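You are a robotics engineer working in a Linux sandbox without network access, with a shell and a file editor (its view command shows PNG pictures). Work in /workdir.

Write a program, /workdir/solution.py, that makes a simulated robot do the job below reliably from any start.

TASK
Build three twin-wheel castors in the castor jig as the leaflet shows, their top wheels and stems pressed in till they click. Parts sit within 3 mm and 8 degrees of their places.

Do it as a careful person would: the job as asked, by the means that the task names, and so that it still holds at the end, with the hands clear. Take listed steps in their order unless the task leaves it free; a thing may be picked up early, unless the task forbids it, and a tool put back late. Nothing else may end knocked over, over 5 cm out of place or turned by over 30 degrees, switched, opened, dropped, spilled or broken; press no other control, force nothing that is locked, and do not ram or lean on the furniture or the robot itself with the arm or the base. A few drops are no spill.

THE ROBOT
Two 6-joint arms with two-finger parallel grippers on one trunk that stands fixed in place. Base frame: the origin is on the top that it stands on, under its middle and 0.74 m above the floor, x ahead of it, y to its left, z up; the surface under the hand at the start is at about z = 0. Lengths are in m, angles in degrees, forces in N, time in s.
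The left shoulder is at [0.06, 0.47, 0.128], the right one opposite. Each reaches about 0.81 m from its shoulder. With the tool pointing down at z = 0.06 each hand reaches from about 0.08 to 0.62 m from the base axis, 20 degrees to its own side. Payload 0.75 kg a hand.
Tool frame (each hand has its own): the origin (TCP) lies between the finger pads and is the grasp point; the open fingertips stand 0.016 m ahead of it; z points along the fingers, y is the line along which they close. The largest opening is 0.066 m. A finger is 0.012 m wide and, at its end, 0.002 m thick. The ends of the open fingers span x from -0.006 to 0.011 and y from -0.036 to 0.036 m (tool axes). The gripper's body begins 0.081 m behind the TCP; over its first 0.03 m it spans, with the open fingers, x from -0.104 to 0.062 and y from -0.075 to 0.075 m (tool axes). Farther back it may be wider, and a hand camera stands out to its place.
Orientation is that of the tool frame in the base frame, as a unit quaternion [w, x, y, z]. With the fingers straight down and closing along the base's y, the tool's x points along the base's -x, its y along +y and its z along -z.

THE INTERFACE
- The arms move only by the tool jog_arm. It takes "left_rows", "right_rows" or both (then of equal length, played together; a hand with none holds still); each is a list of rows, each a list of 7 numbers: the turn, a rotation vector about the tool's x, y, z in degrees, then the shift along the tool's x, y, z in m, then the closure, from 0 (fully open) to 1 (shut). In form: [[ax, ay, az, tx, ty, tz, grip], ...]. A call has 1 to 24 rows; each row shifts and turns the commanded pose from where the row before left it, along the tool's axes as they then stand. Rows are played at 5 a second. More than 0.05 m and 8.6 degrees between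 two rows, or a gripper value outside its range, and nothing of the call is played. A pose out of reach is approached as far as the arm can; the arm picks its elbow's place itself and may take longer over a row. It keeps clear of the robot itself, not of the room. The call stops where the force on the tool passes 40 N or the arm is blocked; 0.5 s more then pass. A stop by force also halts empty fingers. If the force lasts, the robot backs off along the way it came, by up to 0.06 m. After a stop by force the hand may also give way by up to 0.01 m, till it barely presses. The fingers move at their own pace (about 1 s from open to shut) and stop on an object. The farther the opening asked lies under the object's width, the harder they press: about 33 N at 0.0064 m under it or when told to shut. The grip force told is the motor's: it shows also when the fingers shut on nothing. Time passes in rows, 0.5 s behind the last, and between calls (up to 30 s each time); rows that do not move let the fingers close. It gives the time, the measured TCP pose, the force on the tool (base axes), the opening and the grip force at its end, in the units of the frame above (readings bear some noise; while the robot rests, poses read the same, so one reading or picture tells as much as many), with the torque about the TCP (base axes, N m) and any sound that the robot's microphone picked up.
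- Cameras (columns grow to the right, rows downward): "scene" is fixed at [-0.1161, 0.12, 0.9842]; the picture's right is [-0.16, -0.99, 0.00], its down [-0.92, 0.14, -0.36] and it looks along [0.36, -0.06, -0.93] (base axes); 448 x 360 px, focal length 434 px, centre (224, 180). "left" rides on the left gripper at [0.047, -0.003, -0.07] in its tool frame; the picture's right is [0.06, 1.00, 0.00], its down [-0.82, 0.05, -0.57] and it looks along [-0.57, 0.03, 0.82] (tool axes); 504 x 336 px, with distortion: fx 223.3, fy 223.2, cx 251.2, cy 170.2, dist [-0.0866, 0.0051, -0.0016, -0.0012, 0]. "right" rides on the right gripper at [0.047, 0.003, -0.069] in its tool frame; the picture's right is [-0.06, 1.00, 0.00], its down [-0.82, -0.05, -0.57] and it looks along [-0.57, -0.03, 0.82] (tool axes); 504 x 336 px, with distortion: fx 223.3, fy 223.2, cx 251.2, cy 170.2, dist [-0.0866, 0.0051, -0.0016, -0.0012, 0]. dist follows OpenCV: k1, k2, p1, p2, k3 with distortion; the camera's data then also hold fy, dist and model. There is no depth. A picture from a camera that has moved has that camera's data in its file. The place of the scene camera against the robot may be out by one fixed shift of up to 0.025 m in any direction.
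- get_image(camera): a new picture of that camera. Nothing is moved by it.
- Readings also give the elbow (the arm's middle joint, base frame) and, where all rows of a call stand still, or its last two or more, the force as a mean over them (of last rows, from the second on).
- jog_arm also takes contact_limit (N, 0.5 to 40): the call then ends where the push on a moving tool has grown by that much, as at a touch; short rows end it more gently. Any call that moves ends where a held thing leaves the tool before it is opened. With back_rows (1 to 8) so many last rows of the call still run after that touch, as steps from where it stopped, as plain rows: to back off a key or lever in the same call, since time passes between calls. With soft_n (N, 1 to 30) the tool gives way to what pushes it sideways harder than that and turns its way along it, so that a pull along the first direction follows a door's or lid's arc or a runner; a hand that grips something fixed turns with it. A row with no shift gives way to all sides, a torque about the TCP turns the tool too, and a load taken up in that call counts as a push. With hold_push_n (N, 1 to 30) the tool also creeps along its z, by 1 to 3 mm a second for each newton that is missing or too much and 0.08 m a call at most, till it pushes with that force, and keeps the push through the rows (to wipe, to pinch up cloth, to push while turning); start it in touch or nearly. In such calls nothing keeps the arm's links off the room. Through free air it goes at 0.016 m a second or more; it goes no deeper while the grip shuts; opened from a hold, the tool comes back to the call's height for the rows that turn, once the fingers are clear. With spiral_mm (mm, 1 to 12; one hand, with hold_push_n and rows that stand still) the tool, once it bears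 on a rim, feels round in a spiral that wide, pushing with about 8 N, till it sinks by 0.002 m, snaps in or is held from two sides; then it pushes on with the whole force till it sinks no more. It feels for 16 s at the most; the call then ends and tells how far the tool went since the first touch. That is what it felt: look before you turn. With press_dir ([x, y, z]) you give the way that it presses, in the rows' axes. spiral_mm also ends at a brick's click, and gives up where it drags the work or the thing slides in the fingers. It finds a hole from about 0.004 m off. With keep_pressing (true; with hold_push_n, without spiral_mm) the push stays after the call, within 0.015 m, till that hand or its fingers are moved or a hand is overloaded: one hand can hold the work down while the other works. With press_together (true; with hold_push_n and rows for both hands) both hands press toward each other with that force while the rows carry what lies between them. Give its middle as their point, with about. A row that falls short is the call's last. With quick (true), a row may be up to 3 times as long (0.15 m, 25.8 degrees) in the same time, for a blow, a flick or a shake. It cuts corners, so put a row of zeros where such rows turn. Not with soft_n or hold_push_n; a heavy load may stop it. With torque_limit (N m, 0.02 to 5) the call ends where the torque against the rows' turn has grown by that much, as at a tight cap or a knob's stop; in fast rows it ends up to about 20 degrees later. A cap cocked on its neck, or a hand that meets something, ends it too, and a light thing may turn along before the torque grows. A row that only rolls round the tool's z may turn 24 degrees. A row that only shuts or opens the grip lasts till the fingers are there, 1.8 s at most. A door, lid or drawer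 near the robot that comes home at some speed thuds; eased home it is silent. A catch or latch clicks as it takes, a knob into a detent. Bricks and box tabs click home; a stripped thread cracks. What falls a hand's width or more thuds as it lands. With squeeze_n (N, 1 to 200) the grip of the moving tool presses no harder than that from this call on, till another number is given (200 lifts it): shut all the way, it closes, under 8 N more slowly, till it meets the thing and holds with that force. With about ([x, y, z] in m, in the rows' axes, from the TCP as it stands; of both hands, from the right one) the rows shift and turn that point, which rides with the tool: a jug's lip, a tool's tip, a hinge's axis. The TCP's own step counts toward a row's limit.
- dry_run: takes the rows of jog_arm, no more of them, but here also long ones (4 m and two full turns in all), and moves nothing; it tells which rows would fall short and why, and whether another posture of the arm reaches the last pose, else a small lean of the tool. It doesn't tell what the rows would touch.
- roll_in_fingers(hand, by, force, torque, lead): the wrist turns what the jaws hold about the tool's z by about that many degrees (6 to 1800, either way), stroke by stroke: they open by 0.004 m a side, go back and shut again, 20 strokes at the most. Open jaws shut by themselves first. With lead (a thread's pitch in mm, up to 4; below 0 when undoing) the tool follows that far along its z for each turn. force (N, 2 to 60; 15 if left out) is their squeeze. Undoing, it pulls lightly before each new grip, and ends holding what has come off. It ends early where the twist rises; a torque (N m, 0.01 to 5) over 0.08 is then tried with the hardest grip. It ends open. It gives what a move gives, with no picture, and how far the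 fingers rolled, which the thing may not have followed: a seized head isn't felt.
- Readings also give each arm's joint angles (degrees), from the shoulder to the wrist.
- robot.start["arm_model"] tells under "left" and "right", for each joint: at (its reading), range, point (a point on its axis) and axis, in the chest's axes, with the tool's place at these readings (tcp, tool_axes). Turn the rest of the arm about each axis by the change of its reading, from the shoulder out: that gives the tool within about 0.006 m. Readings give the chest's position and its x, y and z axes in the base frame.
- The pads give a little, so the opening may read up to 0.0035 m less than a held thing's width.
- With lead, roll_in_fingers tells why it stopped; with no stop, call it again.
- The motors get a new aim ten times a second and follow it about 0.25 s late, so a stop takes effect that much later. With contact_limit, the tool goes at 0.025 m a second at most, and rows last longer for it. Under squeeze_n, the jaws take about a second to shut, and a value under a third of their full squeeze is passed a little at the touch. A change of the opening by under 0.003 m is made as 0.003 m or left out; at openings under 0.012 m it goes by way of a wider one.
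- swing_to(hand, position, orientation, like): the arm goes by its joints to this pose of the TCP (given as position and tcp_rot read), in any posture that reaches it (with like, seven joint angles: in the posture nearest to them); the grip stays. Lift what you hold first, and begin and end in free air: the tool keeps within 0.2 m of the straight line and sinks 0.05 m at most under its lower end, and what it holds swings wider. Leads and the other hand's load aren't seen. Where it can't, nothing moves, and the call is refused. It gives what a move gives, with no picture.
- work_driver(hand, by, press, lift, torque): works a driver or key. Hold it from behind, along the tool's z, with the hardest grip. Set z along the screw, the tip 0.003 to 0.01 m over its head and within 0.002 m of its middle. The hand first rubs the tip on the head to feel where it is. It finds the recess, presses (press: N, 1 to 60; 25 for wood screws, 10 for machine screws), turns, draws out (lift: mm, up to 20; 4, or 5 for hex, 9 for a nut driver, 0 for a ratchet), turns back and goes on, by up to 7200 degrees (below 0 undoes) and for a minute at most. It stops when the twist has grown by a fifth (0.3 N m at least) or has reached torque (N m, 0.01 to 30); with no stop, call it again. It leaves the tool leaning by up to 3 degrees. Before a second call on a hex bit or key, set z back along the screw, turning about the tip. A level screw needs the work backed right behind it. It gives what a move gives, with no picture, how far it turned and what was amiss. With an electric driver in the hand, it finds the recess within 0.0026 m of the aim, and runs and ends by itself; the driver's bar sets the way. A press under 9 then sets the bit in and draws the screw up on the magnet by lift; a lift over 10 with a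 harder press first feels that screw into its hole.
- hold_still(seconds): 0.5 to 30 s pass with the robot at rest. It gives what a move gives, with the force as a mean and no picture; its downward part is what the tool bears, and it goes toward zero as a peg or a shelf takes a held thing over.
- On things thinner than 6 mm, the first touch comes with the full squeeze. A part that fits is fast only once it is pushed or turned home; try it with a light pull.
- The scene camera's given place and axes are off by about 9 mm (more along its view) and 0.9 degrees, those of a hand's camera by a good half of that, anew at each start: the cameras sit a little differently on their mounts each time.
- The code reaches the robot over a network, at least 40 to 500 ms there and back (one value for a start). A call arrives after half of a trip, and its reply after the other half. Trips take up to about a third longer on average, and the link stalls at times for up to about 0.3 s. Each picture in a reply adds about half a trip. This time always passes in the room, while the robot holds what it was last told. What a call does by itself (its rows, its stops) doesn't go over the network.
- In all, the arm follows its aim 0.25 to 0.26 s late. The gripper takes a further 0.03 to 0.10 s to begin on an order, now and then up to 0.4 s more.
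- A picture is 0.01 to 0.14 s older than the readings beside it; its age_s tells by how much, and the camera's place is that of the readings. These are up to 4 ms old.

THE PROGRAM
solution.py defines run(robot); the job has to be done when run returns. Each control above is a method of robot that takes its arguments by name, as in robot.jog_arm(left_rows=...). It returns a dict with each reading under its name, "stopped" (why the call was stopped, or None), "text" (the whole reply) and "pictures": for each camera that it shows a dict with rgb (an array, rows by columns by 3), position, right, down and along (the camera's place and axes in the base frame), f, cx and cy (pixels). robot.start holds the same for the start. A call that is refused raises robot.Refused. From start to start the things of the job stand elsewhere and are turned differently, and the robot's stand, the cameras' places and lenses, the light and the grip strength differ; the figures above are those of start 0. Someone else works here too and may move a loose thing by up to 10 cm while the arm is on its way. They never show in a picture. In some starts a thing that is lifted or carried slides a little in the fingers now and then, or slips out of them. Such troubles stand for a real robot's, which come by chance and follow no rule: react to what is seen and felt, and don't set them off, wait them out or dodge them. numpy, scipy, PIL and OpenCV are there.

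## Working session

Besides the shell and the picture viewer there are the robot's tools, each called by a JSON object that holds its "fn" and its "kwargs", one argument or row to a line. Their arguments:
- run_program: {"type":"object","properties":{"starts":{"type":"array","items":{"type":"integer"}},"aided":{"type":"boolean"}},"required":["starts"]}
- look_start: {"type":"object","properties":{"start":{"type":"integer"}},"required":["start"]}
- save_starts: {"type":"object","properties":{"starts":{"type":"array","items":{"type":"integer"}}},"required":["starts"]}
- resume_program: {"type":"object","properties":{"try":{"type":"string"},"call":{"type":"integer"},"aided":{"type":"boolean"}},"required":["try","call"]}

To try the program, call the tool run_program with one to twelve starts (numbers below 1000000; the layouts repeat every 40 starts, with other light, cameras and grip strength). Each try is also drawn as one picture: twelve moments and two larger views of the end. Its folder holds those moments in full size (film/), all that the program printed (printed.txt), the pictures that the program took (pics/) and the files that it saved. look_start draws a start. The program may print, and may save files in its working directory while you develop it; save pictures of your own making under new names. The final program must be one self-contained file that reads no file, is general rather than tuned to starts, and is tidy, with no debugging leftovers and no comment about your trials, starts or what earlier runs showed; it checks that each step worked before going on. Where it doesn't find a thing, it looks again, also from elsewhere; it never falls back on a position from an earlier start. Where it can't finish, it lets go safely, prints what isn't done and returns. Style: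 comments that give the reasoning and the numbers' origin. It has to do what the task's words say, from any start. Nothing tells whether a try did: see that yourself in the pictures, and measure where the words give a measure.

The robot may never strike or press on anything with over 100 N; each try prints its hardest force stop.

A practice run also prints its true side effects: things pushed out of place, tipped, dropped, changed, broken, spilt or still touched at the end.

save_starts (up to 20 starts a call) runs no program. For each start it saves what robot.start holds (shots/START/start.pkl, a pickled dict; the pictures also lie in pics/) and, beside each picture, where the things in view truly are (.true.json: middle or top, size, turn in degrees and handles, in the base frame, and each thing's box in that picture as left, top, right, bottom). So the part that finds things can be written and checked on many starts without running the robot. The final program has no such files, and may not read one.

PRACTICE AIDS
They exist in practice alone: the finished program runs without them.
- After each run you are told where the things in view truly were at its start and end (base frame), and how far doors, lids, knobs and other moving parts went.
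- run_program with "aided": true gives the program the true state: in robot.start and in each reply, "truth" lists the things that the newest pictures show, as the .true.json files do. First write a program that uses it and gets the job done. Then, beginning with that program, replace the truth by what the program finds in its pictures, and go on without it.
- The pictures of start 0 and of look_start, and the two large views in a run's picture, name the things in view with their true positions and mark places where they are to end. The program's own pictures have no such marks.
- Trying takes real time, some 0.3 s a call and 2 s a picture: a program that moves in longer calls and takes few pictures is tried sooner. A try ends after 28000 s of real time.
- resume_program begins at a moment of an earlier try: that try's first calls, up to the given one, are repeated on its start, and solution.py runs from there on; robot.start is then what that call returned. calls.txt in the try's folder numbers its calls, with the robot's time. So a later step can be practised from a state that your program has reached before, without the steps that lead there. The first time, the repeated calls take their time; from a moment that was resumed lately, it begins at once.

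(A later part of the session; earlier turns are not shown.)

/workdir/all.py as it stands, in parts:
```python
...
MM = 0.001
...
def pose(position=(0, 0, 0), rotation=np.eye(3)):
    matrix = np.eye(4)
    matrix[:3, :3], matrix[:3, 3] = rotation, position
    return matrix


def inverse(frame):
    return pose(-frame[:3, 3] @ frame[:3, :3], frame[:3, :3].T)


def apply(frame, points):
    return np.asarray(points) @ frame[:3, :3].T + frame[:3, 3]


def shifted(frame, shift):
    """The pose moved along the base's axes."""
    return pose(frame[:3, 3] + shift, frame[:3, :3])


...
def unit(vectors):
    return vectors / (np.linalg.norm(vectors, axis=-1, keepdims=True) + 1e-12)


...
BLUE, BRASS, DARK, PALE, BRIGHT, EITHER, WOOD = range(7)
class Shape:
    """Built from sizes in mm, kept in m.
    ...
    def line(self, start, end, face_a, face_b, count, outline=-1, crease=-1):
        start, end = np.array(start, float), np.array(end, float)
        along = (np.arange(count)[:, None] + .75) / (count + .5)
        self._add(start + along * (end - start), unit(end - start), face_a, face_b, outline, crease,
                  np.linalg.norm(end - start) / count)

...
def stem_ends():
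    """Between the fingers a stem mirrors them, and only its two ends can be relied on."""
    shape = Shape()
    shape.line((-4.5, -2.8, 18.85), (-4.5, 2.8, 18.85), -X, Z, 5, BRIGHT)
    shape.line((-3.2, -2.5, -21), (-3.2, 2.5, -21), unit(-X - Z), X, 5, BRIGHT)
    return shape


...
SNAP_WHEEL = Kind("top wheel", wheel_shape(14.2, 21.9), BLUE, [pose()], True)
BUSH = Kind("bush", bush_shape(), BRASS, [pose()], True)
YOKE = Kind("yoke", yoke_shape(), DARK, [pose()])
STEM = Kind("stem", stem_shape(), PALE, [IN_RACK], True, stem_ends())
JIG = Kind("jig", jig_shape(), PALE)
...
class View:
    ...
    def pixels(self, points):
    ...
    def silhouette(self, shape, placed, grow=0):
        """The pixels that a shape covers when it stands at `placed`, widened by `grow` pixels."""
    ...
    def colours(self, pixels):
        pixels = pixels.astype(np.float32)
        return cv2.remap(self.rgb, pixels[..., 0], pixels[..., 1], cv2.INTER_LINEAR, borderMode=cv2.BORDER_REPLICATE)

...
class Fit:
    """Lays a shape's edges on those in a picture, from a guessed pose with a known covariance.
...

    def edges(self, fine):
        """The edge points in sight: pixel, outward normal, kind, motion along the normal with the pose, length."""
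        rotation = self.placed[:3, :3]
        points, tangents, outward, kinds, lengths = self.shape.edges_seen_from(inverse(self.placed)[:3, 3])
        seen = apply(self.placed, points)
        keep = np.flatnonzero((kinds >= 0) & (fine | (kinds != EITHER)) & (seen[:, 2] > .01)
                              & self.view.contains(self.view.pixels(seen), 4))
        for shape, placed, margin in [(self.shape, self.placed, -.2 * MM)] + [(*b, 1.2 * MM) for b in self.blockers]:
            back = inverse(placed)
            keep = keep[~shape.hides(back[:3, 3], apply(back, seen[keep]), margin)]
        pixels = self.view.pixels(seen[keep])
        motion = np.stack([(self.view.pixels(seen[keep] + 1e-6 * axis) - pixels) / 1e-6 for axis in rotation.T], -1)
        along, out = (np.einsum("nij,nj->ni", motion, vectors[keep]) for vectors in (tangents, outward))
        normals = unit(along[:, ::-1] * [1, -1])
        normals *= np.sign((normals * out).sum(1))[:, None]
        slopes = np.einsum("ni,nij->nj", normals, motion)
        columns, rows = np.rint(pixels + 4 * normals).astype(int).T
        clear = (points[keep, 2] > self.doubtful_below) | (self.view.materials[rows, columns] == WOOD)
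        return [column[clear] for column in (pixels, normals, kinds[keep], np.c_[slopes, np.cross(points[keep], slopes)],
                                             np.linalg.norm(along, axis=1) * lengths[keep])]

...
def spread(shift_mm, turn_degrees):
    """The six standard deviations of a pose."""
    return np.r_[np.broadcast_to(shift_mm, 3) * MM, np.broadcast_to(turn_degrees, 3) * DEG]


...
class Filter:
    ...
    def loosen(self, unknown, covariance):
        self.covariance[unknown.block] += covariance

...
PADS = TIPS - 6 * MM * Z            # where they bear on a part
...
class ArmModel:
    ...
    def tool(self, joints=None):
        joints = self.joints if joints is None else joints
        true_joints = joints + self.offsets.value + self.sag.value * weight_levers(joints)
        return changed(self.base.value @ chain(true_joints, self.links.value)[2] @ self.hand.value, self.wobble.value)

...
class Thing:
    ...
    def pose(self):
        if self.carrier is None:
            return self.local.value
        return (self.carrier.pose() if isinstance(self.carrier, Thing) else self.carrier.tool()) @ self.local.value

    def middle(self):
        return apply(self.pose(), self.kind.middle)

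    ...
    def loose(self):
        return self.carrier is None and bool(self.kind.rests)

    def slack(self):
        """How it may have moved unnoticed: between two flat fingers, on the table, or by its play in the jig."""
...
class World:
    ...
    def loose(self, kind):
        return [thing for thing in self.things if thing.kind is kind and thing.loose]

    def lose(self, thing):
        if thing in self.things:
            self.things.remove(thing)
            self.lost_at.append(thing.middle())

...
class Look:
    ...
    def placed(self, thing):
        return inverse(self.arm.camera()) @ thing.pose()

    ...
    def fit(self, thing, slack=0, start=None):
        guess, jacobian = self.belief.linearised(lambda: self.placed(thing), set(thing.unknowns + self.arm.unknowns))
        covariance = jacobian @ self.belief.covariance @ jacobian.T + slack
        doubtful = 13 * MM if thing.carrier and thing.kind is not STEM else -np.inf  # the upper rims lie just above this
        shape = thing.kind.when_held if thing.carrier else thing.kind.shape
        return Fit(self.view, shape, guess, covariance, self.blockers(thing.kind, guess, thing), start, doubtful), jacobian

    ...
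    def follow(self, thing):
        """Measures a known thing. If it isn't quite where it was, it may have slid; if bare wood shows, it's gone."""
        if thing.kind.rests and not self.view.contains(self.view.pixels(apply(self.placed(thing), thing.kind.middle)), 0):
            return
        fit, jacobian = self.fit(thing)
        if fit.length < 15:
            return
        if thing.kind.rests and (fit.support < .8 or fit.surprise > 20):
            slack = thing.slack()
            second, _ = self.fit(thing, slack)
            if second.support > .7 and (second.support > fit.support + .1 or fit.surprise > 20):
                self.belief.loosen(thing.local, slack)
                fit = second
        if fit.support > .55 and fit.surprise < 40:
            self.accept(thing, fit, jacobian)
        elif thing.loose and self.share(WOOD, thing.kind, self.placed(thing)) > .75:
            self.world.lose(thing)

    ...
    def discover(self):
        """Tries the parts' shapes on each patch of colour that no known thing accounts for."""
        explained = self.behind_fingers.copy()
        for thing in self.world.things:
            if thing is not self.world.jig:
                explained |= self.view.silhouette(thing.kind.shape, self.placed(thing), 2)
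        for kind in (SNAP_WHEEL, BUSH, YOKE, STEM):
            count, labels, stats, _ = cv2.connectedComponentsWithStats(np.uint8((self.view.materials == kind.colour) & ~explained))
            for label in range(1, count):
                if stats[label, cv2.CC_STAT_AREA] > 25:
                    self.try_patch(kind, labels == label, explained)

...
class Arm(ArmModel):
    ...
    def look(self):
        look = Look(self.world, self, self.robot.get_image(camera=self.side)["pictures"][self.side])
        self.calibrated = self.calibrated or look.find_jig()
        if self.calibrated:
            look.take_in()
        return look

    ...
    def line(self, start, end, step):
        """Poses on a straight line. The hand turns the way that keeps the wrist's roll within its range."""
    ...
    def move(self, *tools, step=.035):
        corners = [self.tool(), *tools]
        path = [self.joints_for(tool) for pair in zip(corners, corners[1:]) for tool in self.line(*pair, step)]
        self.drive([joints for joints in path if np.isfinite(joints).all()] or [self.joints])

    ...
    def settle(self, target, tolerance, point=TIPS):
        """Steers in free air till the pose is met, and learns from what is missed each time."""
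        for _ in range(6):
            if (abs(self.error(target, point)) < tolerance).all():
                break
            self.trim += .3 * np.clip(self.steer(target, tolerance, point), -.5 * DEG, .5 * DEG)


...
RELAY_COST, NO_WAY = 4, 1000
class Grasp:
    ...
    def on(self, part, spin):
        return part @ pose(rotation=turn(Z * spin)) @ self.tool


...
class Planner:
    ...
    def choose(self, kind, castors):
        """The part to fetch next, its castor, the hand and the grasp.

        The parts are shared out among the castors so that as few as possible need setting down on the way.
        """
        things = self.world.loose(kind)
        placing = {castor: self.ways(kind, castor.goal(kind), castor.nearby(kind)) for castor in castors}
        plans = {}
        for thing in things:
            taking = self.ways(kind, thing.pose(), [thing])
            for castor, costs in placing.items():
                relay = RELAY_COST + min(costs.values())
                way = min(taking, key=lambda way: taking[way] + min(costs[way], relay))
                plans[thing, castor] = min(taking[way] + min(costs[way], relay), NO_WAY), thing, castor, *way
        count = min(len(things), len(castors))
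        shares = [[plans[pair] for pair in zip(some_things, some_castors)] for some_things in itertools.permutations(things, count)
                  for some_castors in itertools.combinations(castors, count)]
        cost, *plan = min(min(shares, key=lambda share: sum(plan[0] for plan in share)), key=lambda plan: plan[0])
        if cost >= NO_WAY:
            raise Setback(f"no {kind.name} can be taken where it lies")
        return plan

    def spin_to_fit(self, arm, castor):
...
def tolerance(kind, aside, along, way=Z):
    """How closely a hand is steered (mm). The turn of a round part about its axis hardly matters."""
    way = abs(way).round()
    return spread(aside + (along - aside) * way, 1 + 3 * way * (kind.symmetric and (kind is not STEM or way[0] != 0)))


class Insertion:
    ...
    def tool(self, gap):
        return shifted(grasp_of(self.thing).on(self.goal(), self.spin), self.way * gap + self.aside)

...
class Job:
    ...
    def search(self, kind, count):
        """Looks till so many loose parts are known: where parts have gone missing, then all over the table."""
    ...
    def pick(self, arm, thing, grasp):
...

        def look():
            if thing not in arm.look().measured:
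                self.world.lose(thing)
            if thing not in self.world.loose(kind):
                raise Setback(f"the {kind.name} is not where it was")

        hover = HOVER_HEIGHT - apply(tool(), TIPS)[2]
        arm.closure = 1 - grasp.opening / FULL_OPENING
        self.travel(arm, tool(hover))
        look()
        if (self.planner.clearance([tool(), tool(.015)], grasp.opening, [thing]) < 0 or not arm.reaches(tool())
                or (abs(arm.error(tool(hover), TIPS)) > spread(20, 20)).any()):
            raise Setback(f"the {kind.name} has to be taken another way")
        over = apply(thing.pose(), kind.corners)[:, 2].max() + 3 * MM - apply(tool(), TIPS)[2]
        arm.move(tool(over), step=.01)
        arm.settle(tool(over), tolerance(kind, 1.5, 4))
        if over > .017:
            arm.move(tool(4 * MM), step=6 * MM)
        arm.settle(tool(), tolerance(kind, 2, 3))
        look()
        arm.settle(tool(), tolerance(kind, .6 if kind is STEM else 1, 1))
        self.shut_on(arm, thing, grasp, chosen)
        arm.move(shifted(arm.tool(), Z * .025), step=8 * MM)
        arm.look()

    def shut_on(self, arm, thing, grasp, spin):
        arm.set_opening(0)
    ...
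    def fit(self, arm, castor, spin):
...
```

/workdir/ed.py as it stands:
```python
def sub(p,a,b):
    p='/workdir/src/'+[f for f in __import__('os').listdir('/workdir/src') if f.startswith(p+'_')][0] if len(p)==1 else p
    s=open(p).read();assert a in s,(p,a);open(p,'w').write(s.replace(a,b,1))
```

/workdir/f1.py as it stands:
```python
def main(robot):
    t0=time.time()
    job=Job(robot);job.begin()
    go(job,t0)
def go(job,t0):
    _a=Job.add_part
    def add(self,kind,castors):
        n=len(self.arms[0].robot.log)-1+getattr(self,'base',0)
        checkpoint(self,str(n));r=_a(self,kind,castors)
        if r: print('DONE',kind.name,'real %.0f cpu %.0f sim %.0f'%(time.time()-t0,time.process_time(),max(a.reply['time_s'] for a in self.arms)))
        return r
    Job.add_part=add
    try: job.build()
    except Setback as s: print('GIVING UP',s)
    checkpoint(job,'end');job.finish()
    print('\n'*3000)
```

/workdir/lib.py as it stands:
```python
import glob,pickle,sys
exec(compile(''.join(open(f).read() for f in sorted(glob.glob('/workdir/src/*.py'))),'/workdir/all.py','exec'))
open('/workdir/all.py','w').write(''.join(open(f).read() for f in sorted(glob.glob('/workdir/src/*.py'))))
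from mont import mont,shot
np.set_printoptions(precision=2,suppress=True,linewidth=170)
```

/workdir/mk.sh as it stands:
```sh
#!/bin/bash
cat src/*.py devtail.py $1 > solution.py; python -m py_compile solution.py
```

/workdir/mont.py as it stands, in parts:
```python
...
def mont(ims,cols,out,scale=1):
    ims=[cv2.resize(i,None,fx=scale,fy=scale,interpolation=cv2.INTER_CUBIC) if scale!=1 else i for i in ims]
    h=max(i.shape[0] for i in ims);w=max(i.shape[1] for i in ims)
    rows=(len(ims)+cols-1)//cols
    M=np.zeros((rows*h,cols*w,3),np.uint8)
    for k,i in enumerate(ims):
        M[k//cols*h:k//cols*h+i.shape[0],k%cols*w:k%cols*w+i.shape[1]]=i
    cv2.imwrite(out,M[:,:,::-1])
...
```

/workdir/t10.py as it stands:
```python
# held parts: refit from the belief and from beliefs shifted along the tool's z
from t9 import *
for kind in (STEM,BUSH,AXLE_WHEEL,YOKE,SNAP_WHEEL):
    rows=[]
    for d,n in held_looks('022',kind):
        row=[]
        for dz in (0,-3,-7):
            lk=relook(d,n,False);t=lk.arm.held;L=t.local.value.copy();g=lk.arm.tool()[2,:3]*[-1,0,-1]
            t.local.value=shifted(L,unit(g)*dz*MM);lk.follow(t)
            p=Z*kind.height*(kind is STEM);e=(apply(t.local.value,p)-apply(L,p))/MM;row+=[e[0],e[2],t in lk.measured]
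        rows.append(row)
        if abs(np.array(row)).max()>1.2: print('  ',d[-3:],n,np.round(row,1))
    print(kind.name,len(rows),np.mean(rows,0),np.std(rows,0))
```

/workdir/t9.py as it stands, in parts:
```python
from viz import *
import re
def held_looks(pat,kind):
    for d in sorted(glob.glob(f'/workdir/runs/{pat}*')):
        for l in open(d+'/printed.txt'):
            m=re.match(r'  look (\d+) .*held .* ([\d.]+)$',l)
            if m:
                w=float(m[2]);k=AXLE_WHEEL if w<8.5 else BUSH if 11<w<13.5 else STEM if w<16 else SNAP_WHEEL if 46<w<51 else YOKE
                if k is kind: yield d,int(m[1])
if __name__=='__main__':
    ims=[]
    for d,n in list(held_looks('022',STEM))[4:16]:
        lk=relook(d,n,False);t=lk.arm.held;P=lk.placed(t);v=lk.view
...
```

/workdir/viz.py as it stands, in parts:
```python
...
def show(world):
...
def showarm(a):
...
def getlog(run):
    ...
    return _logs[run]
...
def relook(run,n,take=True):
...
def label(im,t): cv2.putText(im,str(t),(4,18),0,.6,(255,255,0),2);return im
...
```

View /workdir/v/b.png

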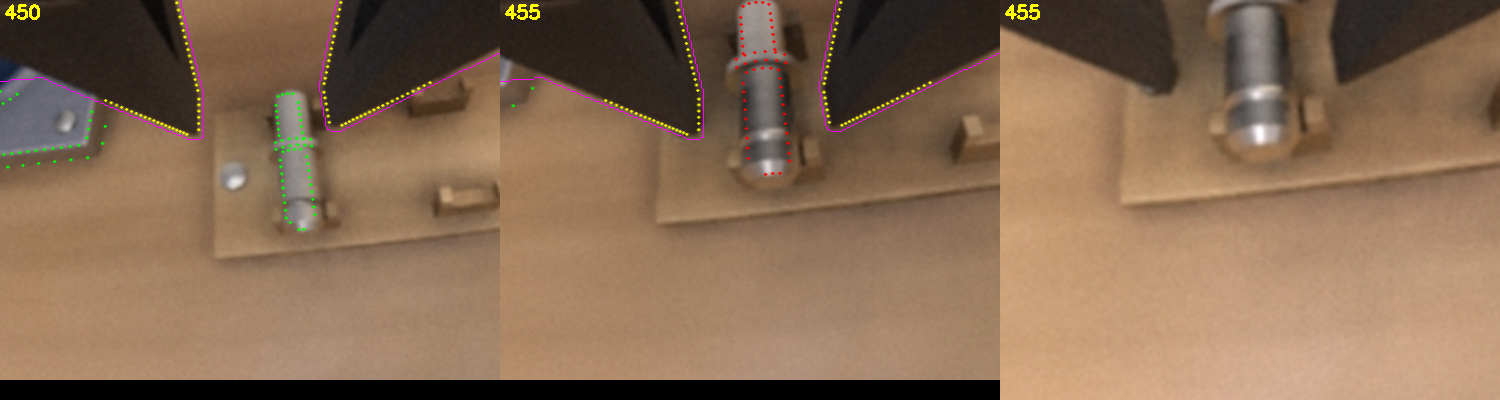

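View /workdir/v/a.png

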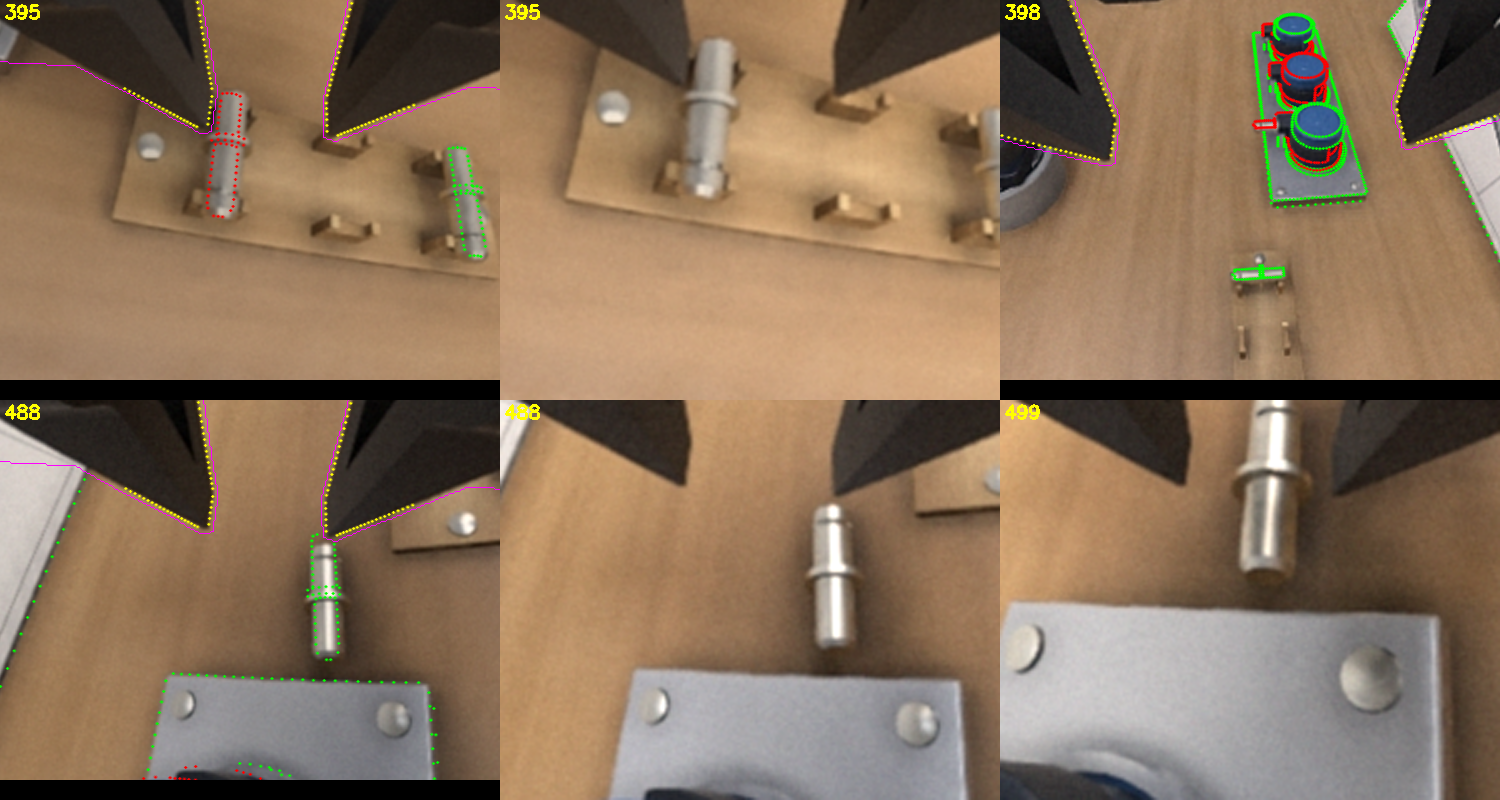

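```bash
cd /workdir && cat > t11.py <<'E'
from viz import *
for run,n in (('023_start8',455),('023_start4',395)):
    lk=relook(run,n,False)
    for t in list(lk.world.things):
        if t.kind is STEM and t.loose:
            for sl in (0,t.slack()):
                f,j=lk.fit(t,sl);print(run,n,t.pose()[:3,3]/MM,'sup %.2f len %.0f sur %.0f'%(f.support,f.length,f.surprise),f.change/spread(1,1),np.sqrt(np.diag(j@lk.belief.covariance@j.T))/spread(1,1))
        else: lk.follow(t)
    showarm(lk.arm)
log=getlog('023_start4')
for n in (408,410,411,413,484,500,560):
    r=log[n][2];print(n,log[n][0],r.get('time_s'),r.get('left_position'),[(t['centre'],t['tilt']) for t in r.get('truth',[]) if 'stem' in t['name']])
print(np.array(log[410][1]['left_rows'])[:6]);print(log[410][2]['text'][:600])
lk=relook('023_start8',455);show(lk.world)
E
python t11.py
```

```text
023_start8 455 [ 172.66 -258.67   21.41] sup 0.44 len 179 sur 2 [-0.26 -0.25 -0.08  0.12 -0.05 -0.01] [0.38 0.28 0.27 0.27 0.27 0.32]
023_start8 455 [ 172.66 -258.67   21.41] sup 0.44 len 180 sur 1 [-0.31 -0.34 -0.05  0.88 -0.1  -0.01] [0.38 0.28 0.27 0.27 0.27 0.32]
023_start8 455 [181.24  59.32  21.4 ] sup 0.00 len 0 sur 0 [0. 0. 0. 0. 0. 0.] [0.56 0.64 0.52 2.06 0.18 0.2 ]
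023_start8 455 [181.24  59.32  21.4 ] sup 0.00 len 0 sur 0 [0. 0. 0. 0. 0. 0.] [0.56 0.64 0.52 2.06 0.18 0.2 ]
right off [ 1.39 -0.5   0.1  -0.98 -1.01  0.3 ] sag [ 0.11  0.01 -0.02  0.02] links [-0.17 -0.22 -0.25] 
 base [-13.33   3.66  -1.1   -0.07   0.25   0.06] hand [-0.05  0.32 -0.18 -0.11  0.19  0.02] mount [ 50.72   5.28 -71.41]
023_start4 395 [ 228.59 -205.01   21.42] sup 0.68 len 118 sur 2 [-0.07 -0.15 -0.51 -0.06  0.05  0.01] [0.49 0.4  0.41 0.35 0.19 0.19]
023_start4 395 [ 228.59 -205.01   21.42] sup 0.74 len 119 sur 0 [-0.21 -0.06 -0.88 -0.8  -0.03 -0.04] [0.49 0.4  0.41 0.35 0.19 0.19]
023_start4 395 [ 226.69 -113.61   21.26] sup 0.60 len 131 sur 1 [-0.22 -0.35  0.11 -0.37 -0.09 -0.05] [0.42 0.49 0.32 0.58 0.28 0.32]
023_start4 395 [ 226.69 -113.61   21.26] sup 0.46 len 131 sur 0 [-0.13 -0.68  0.26 -0.91 -0.02 -0.02] [0.42 0.49 0.32 0.58 0.28 0.32]
left off [ 0.18  0.21 -0.48  1.27  1.37  0.88] sag [-0.09  0.3   0.09 -0.14] links [-0.18  0.07  0.09] 
 base [-12.26  -2.79   0.58   0.06   0.03   0.01] hand [ 0.35  0.16  0.1   0.22  0.06 -0.03] mount [ 55.24  -1.1  -79.46]
408 jog_arm 627.8 [0.2336, -0.1133, 0.0537] [([0.235, -0.113, 0.045], 89), ([0.265, 0.034, 0.034], 91), ([0.237, -0.206, 0.021], 90)]
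410 jog_arm 630.6 [0.2357, -0.0558, 0.1003] [([0.249, -0.077, 0.009], 78), ([0.265, 0.034, 0.034], 91), ([0.237, -0.206, 0.021], 90)]
411 jog_arm 635.8 [0.2806, 0.502, 0.3081] [([0.287, -0.067, 0.008], 97), ([0.265, 0.034, 0.034], 91), ([0.237, -0.206, 0.021], 90)]
413 get_image None None [([0.287, -0.067, 0.008], 97), ([0.265, 0.034, 0.034], 91), ([0.237, -0.206, 0.021], 90)]
484 get_image None None [([0.287, -0.067, 0.008], 97), ([0.265, 0.034, 0.034], 91), ([0.264, 0.117, 0.034], 92)]
500 jog_arm 762.2 [0.2042, 0.0045, 0.3159] [([0.287, -0.067, 0.008], 97), ([0.265, 0.034, 0.034], 91), ([0.264, 0.117, 0.034], 92)]
560 jog_arm 844.5 [0.2766, -0.0693, 0.023] [([0.287, -0.067, 0.008], 97), ([0.265, 0.034, 0.034], 91), ([0.264, 0.117, 0.034], 92)]
[[ 0.88 -0.18  0.13  0.   -0.01 -0.03  1.  ]
 [ 0.    0.05  0.07  0.   -0.01 -0.02  1.  ]
 [-1.97  0.14  0.01 -0.    0.04 -0.01  1.  ]
 [-1.43 -0.1  -0.06 -0.    0.03 -0.01  1.  ]
 [-1.42 -0.1  -0.04 -0.    0.03 -0.01  1.  ]
 [-1.51 -0.25  0.1  -0.    0.03 -0.01  1.  ]]
time_s: 630.6
left_position: [0.2357, -0.0558, 0.1003]
left_tcp_rot: [-0.011, -0.021, 0.987, -0.162]
left_wrist_force: [1.6, -1.7, 0.5]
left_torque: [0.06, 0.11, 0.02]
left_grip_width: 0.0
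left_grasp_force: 22.8
left_joint angles: [68.9, 30.4, 0.0, 72.6, 8.5, 60.1, 68.1]
left_elbow: [0.1332, 0.2809, 0.3572]
right_position: [0.2711, -0.5039, 0.3069]
right_tcp_rot: [0.009, 0.023, 1.0, -0.001]
right_wrist_force: [0.6, 0.5, -0.6]
right_torque: [-0.06, -0.01, -0.13]
right_grip_width: 0.0659
right_grasp_force: 0.0
right_joint angles: [-9.1, -26.0, 0.0, 100.0, 0.0, 105.1, -6.6]
right_elbow: [-0.0168,
  jig [236.6 -43.6   0. ] 1.1 [0.73 0.57 0.   0.   0.   0.14] 0
  leaflet [364.6  -2.2   2.3] 2.7 [0.85 0.78 0.42 0.12 0.66 0.17] 0
  axle wheel [235.4  41.6  12. ] 1.1 [0.19 0.22 0.17 0.21 0.21 0.  ] 49
  yoke [236.1  41.2  26.7] 1.7 [0.11 0.14 0.12 0.13 0.14 0.12] 0
  yoke [ 237.9 -129.5   27.1] -1.4 [0.98 0.25 0.2  0.21 0.21 0.23] 0
  yoke [236.8 -44.7  27.1] 1.3 [0.47 0.23 0.18 0.2  0.2  0.21] 0
  top wheel [235.4  41.6  43.7] 1.1 [0.18 0.22 0.14 0.15 0.15 0.  ] -31
  stem [ 172.7 -258.7   21.4] 2.4 [0.18 0.62 1.12 0.29 0.24 0.3 ] 3520
  stem [195.9 -27.5  35. ] 1.3 [0.15 0.4  0.4  0.   0.15 0.15] 1781
  stem [ 197.8 -110.5   34.9] -1.4 [0.15 0.4  0.4  0.   0.15 0.15] 2019
  top wheel [236.4 -44.2  44.2] 1.1 [0.19 0.19 0.13 0.14 0.14 0.  ] -27
  bush [ 238.4 -128.6   27.3] 1.1 [0.11 0.16 0.14 0.15 0.15 0.  ] 0
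  axle wheel [236.7 -44.1  12.4] 1.1 [0.35 0.28 0.21 0.26 0.25 0.  ] 56
  axle wheel [ 238.4 -128.9   12.3] 1.1 [0.39 0.29 0.24 0.27 0.27 0.  ] 35
  top wheel [ 238.3 -129.1   44.1] 1.1 [0.23 0.19 0.13 0.14 0.14 0.  ] -30
  bush [235.3  41.2  26.8] 1.1 [0.19 0.26 0.15 0.15 0.15 0.  ] 0
  bush [236.2 -44.4  27.2] 1.1 [0.18 0.35 0.15 0.15 0.15 0.  ] 0
  stem [181.2  59.3  21.4] 92.6 [0.15 0.76 0.68 2.07 0.15 0.15] 90
```

```bash
cd /workdir && cat mont.py ed.py; cat > t12.py <<'E'
# looks during stem picks
from viz import *
import re
def pick_looks(pat,name='stem'):
    for d in sorted(glob.glob(f'/workdir/runs/{pat}*')):
        cur=None
        for l in open(d+'/printed.txt'):
            if l.startswith('== plan '+name): cur=[];xy=np.array(re.search(r'\[(.*)\]',l)[1].split(),float)*MM
            elif cur is not None and l.startswith('  look'):
                cur.append(int(l.split()[1]))
                if len(cur)==4: yield d,cur,xy;cur=None
            elif l.startswith('Setback'): cur=None
def stemcrop(lk,t,w=170,h=400,sc=None):
    P=lk.placed(t);v=lk.view;a,b=v.pixels(apply(P,np.outer([-1,1],Z)*21*MM));d=a-b;s=.75*h/np.linalg.norm(d);d=unit(d)
    R=np.array([[d[1],-d[0]],[d[0],d[1]]])*s;M=np.c_[R,[w/2,h/2]-R@((a+b)/2)]
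    return cv2.warpAffine(np.clip(v.rgb*1.2,0,255).astype(np.uint8),M,(w,h),flags=cv2.INTER_CUBIC),M
if __name__=='__main__':
    ims=[[],[],[]]
    for d,ns,xy in list(pick_looks('023'))[::2][:8]:
        for i,n in enumerate((ns[0],ns[1],ns[3])):
            lk=relook(d,n,False);t=lk.arm.held or min(lk.world.loose(STEM),key=lambda t:np.linalg.norm(t.middle()[:2]-xy))
            ims[i].append(label(stemcrop(lk,t,180,360)[0],d[-2:]+' %d'%n))
    mont(sum(ims,[]),len(ims[0]),'v/a.png')
E
python t12.py
```

```text
import sys,cv2,numpy as np,pickle
def mont(ims,cols,out,scale=1):
    ims=[cv2.resize(i,None,fx=scale,fy=scale,interpolation=cv2.INTER_CUBIC) if scale!=1 else i for i in ims]
    h=max(i.shape[0] for i in ims);w=max(i.shape[1] for i in ims)
    rows=(len(ims)+cols-1)//cols
    M=np.zeros((rows*h,cols*w,3),np.uint8)
    for k,i in enumerate(ims):
        M[k//cols*h:k//cols*h+i.shape[0],k%cols*w:k%cols*w+i.shape[1]]=i
    cv2.imwrite(out,M[:,:,::-1])
def shot(n): return pickle.load(open(f'shots/{n}/start.pkl','rb'))
def sub(p,a,b):
    p='/workdir/src/'+[f for f in __import__('os').listdir('/workdir/src') if f.startswith(p+'_')][0] if len(p)==1 else p
    s=open(p).read();assert a in s,(p,a);open(p,'w').write(s.replace(a,b,1))
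```

View /workdir/v/a.png

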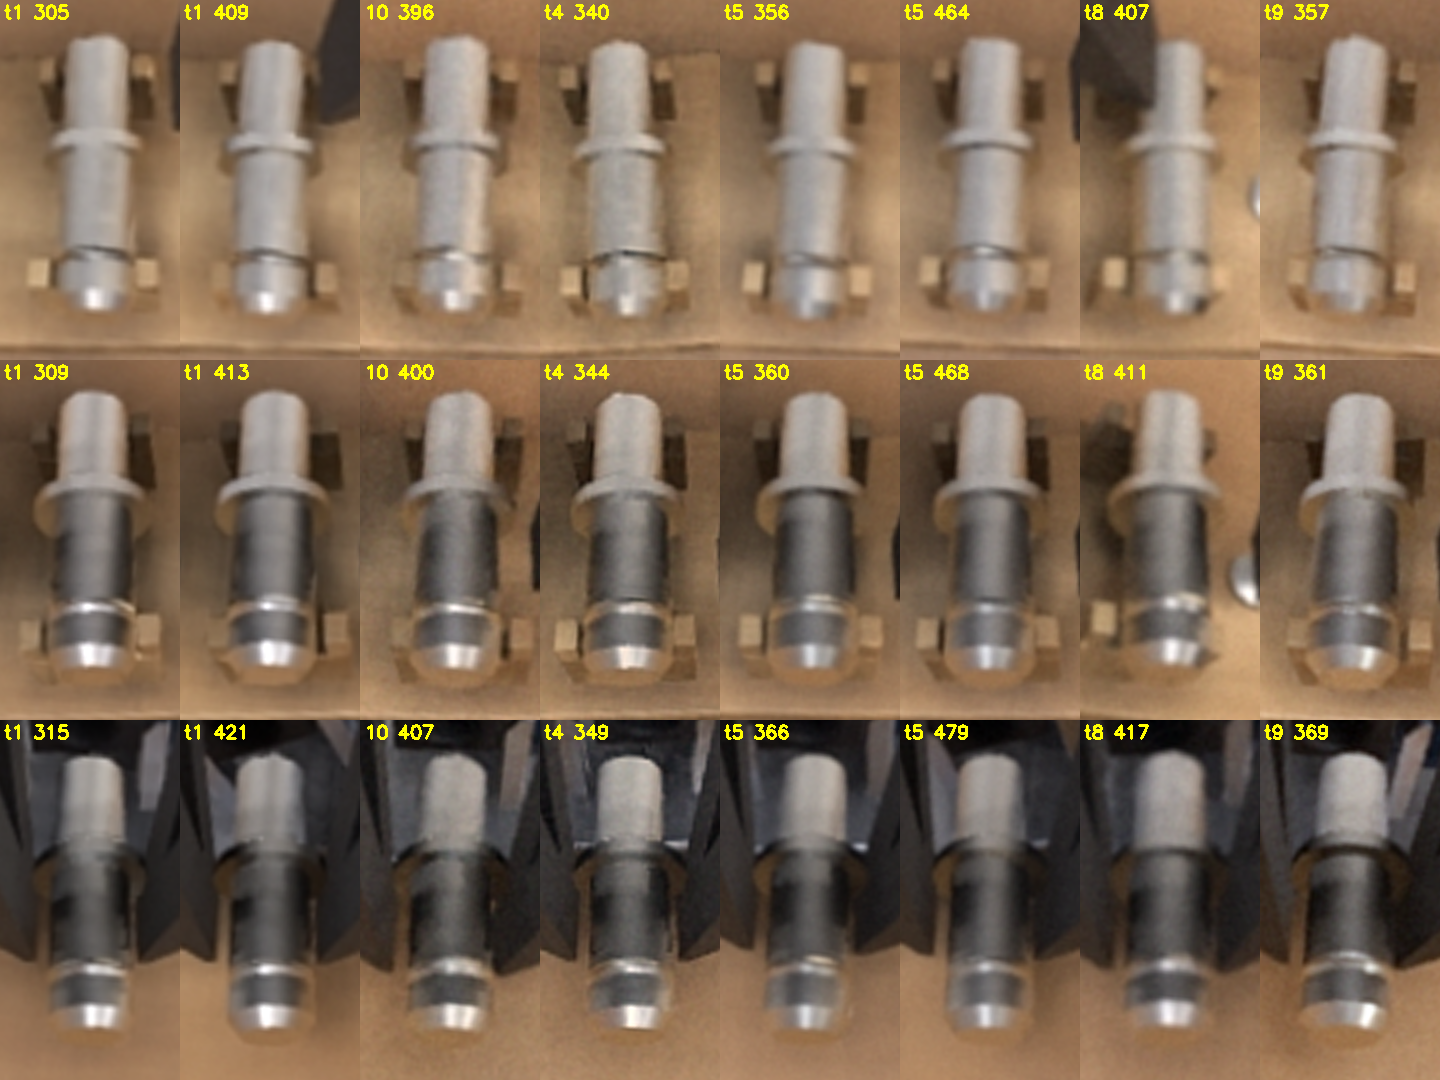

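```bash
cd /workdir && cat > t13.py <<'E'
from t12 import *
zs=np.arange(-28,25,.1);prof=[[],[],[]];lat=[[],[],[]];ys=np.arange(-8,8.01,.1)
for pat in('022','023'):
  for d,ns,xy in pick_looks(pat):
    for i,n in enumerate((ns[0],ns[1],ns[3])):
        lk=relook(d,n,i<2)
        if not(lk.arm.held or lk.world.loose(STEM)): continue
        t=lk.arm.held or min(lk.world.loose(STEM),key=lambda t:np.linalg.norm(t.middle()[:2]-xy));P=lk.placed(t);v=lk.view
        up=unit(inverse(P)[:3,3]*[1,1,0]);side=np.cross(Z,up)
        pts=zs[None,:,None]*Z+up*np.where(zs>1.5,4.75,5.25)[None,:,None]+np.array([-1.5,0,1.5])[:,None,None]*side
        prof[i].append(v.colours(v.pixels(apply(P,pts*MM)))[...,2].mean(0))
        pts=np.array([8,11,14])[:,None,None]*Z+up*3.36+ys[None,:,None]*side
        lat[i].append(v.colours(v.pixels(apply(P,pts*MM)))[...,2].mean(0))
for i in range(3):
    g=gaussian_filter1d(np.array(prof[i]),3,axis=1,order=1)*10;print('look',i,len(g))
    for name,a,b,s in(('tail end',-25,-19,1),('chamfer top',-21,-16,-1),('groove lo',-16,-11,1),('groove hi',-14,-9,-1),('collar',-1.5,3,1),('nose',16,23,-1)):
        m=(zs>a)&(zs<b);p=zs[m][(s*g[:,m]).argmax(1)];print('  ',name,np.median(p).round(2),p.std().round(2),np.median((s*g[:,m]).max(1)).round())
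    g=gaussian_filter1d(np.array(lat[i]),3,axis=1,order=1)*10;a=ys[g.argmax(1)];b=ys[g.argmin(1)];print('   sides',np.median(a),np.median(b),((a+b)/2).round(1))
E
python t13.py
```

```text
look 0 25
   tail end -21.4 0.17 40.0
   chamfer top -16.1 1.31 9.0
   groove lo -13.0 0.43 36.0
   groove hi -14.0 1.93 11.0
   collar 2.0 0.75 16.0
   nose 19.3 0.2 45.0
   sides -4.600000000000012 4.699999999999955 [-0.1  0.8  0.  -0.   0.   0.4  0.1  0.4 -0.2  0.1  0.3  0.5 -0.1  1.1  0.4 -0.3 -0.5  0.   0.3 -0.2 -0.2  0.7 -0.4  0.9 -0.1]
look 1 25
   tail end -21.5 0.11 66.0
   chamfer top -18.9 0.11 54.0
   groove lo -14.9 0.11 38.0
   groove hi -13.8 0.41 35.0
   collar 2.7 0.21 38.0
   nose 19.3 0.13 54.0
   sides -4.600000000000012 4.699999999999955 [-0.1  0.3 -0.   0.  -0.   0.   0.1  0.   0.3  0.1  0.1  0.2 -0.   1.1  0.3 -0.1 -0.2  0.1  0.1  0.   0.1  0.1 -0.2  0.9 -0.2]
look 2 25
   tail end -21.7 0.16 70.0
   chamfer top -19.1 0.14 62.0
   groove lo -15.2 0.16 48.0
   groove hi -13.8 0.39 50.0
   collar 2.4 0.14 31.0
   nose 19.0 0.18 72.0
   sides -4.300000000000013 4.699999999999955 [ 0.   0.2  0.7  0.3  0.3 -0.2  0.4  0.1  0.1  0.4  0.1 -0.1  0.5  0.6  0.1 -0.1 -0.3  0.6 -0.   0.1  0.4 -0.2  0.9  0.3 -0.4]
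```

```bash
cd /workdir && cp -r src src_bak2 && python - <<'E'
from ed import sub
sub('c','''    """Between the fingers a stem mirrors them, and only its two ends can be relied on."""
    shape = Shape()
    shape.line((-4.5, -2.8, 18.85), (-4.5, 2.8, 18.85), -X, Z, 5, BRIGHT)
    shape.line((-3.2, -2.5, -21), (-3.2, 2.5, -21), unit(-X - Z), X, 5, BRIGHT)
    return shape''','''    """Between the fingers a stem mirrors the hand. Its far end and the near end's chamfer stay bright."""
    shape = Shape()
    for end in (-1, 1):
        for radius, z, *faces in ((4.5, 19.2, -X, end * Z), (5.05, 18.9, -X, -end * Z), (3.2, 20.9, unit(end * Z - .2 * X), X)):
            shape.line((-radius, -2.6, end * z), (-radius, 2.6, end * z), *faces, 5, BRIGHT)
    return shape''')
sub('g','''        shape = thing.kind.when_held if thing.carrier else thing.kind.shape
''','''        at_hand = thing.carrier or np.linalg.norm(thing.middle() - apply(self.arm.tool(), PADS)) < 15 * MM
        shape = thing.kind.when_held if at_hand else thing.kind.shape
''')
sub('g','''        if thing.kind.rests and (fit.support < .8 or fit.surprise > 20):
            slack = thing.slack()
            second, _ = self.fit(thing, slack)
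            if second.support > .7 and (second.support > fit.support + .1 or fit.surprise > 20):
                self.belief.loosen(thing.local, slack)
                fit = second
''','''        if thing.kind.rests and (fit.support < .8 or fit.surprise > 12):
            slack = thing.slack()
            variances, axes = np.linalg.eigh(slack[:3, :3])
            shifts = [0 * X] + [axis * factor * variance ** .5 for variance, axis in zip(variances, axes.T)
                                for factor in (-2, -1, 1, 2) if variance > (2 * MM) ** 2]
            second = max((self.fit(thing, slack, self.placed(thing) @ pose(shift))[0] for shift in shifts), key=Fit.merit)
            if second.support > .7 and second.merit() > fit.merit() + .08:
                self.belief.loosen(thing.local, slack)
                fit = second
''')
sub('d','''    def edges(self, fine):''','''    def merit(self):
        return self.support - self.surprise / 100

    def edges(self, fine):''')
sub('g','''        for kind in (SNAP_WHEEL, BUSH, YOKE, STEM):
''','''        for kind in (SNAP_WHEEL, BUSH, YOKE, STEM):
            if kind is STEM:  # the jig is of steel too
                explained |= self.view.silhouette(JIG.shape, self.placed(self.world.jig), 2)
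''')
sub('j','''        def look():
            if thing not in arm.look().measured:
                self.world.lose(thing)
            if thing not in self.world.loose(kind):''','''        def look(must_measure):
            seen = arm.look()
            if must_measure and thing not in seen.measured:
                self.world.lose(thing)
                seen.discover()
            if thing not in self.world.loose(kind):''')
sub('j','''        look()
        if (self.planner''','''        look(must_measure=True)
        if (self.planner''')
sub('j','''        look()
        arm.settle(tool(), tolerance(kind, .6 if kind is STEM else 1, 1))
        self.shut_on(arm, thing, grasp, chosen)
        arm.move(shifted(arm.tool(), Z * .025), step=8 * MM)
        arm.look()
''','''        look(must_measure=False)
        arm.settle(tool(), tolerance(kind, .6 if kind is STEM else 1, 1))
        self.shut_on(arm, thing, grasp, chosen)
        arm.look()  # against this picture a later slide in the fingers shows
        arm.move(shifted(arm.tool(), Z * .025), step=8 * MM)
''')
sub('i','''        if cost >= NO_WAY:
''','''        if cost >= NO_WAY:
            for thing in things:
                self.world.lose(thing)  # so that they are looked for anew
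''')
E
sed -i "s/held_looks('022',kind)/list(held_looks('023',kind))[1::2]/" t10.py; python t10.py 2>&1 | tail -60
```

```text
   t10 478 [ 0.1 -0.   1.   1.1 -1.3  1.   0.3 -0.3  1. ]
   rt4 409 [ 0.1  0.2  1.   1.2 -1.2  1.   0.3  0.   1. ]
stem 17 [ 0.05 -0.05  1.    0.24 -0.22  1.    0.12 -0.08  1.  ] [0.03 0.1  0.   0.4  0.48 0.   0.07 0.16 0.  ]
   t10 117 [ 0.1 -0.3  1.  -0.2 -0.9  1.  -0.1 -1.4  1. ]
   t10 147 [ 0.1 -0.4  1.  -0.2 -1.4  1.   0.  -2.1  1. ]
   t10 176 [ 0.1 -0.3  1.  -0.1 -0.9  1.   0.  -1.2  1. ]
   rt4 134 [ 0.1 -0.3  1.  -0.1 -0.8  1.   0.  -1.3  1. ]
   rt4 160 [-0.2 -1.8  1.  -0.2 -2.   1.  -0.  -2.4  1. ]
   rt5 123 [ 0.1 -0.3  1.  -0.  -0.5  1.   0.1 -1.4  1. ]
   rt8 120 [ 0.1 -0.3  1.  -0.2 -0.9  1.  -0.  -1.2  1. ]
   rt8 144 [ 0.1 -0.1  1.   0.1 -0.8  1.   0.2 -1.3  1. ]
bush 19 [ 0.09 -0.38  1.   -0.09 -0.79  1.    0.02 -1.16  1.  ] [0.09 0.35 0.   0.15 0.37 0.   0.13 0.45 0.  ]
   rt5 105 [ 0.  -0.   1.   0.8 -2.1  1.   0.1 -0.1  1. ]
   rt8 101 [-0.1  0.   1.   0.8 -2.   1.  -0.1 -0.   1. ]
axle wheel 18 [ 0.03  0.02  1.    0.27 -0.26  1.    0.25 -0.2   1.  ] [0.04 0.07 0.   0.22 0.66 0.   0.18 0.35 0.  ]
yoke 19 [0.13 0.16 1.   0.14 0.16 1.   0.14 0.13 1.  ] [0.23 0.18 0.   0.23 0.22 0.   0.23 0.22 0.  ]
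top wheel 18 [-0.06  0.17  1.   -0.12  0.53  1.   -0.06  0.44  1.  ] [0.08 0.16 0.   0.2  0.32 0.   0.15 0.24 0.  ]
```

```bash
cd /workdir && ./mk.sh f1.py && ls runs | head -40 | tr '\n' ' '
```

```text
002_start1 004_start0 005_start0 006_start0 006_start11 006_start3 006_start5 007_start0 007_start12 007_start7 008_start0 009_start0 010_start0 011_start0 012_start0 013_start0 014_start0 015_start0 016_start0 017_start0 018_start0 019_start0 020_start0 020_start2 021_start0 022_start1 022_start17 022_start4 022_start5 022_start6 022_start9 023_start1 023_start10 023_start4 023_start5 023_start8 023_start9 
```

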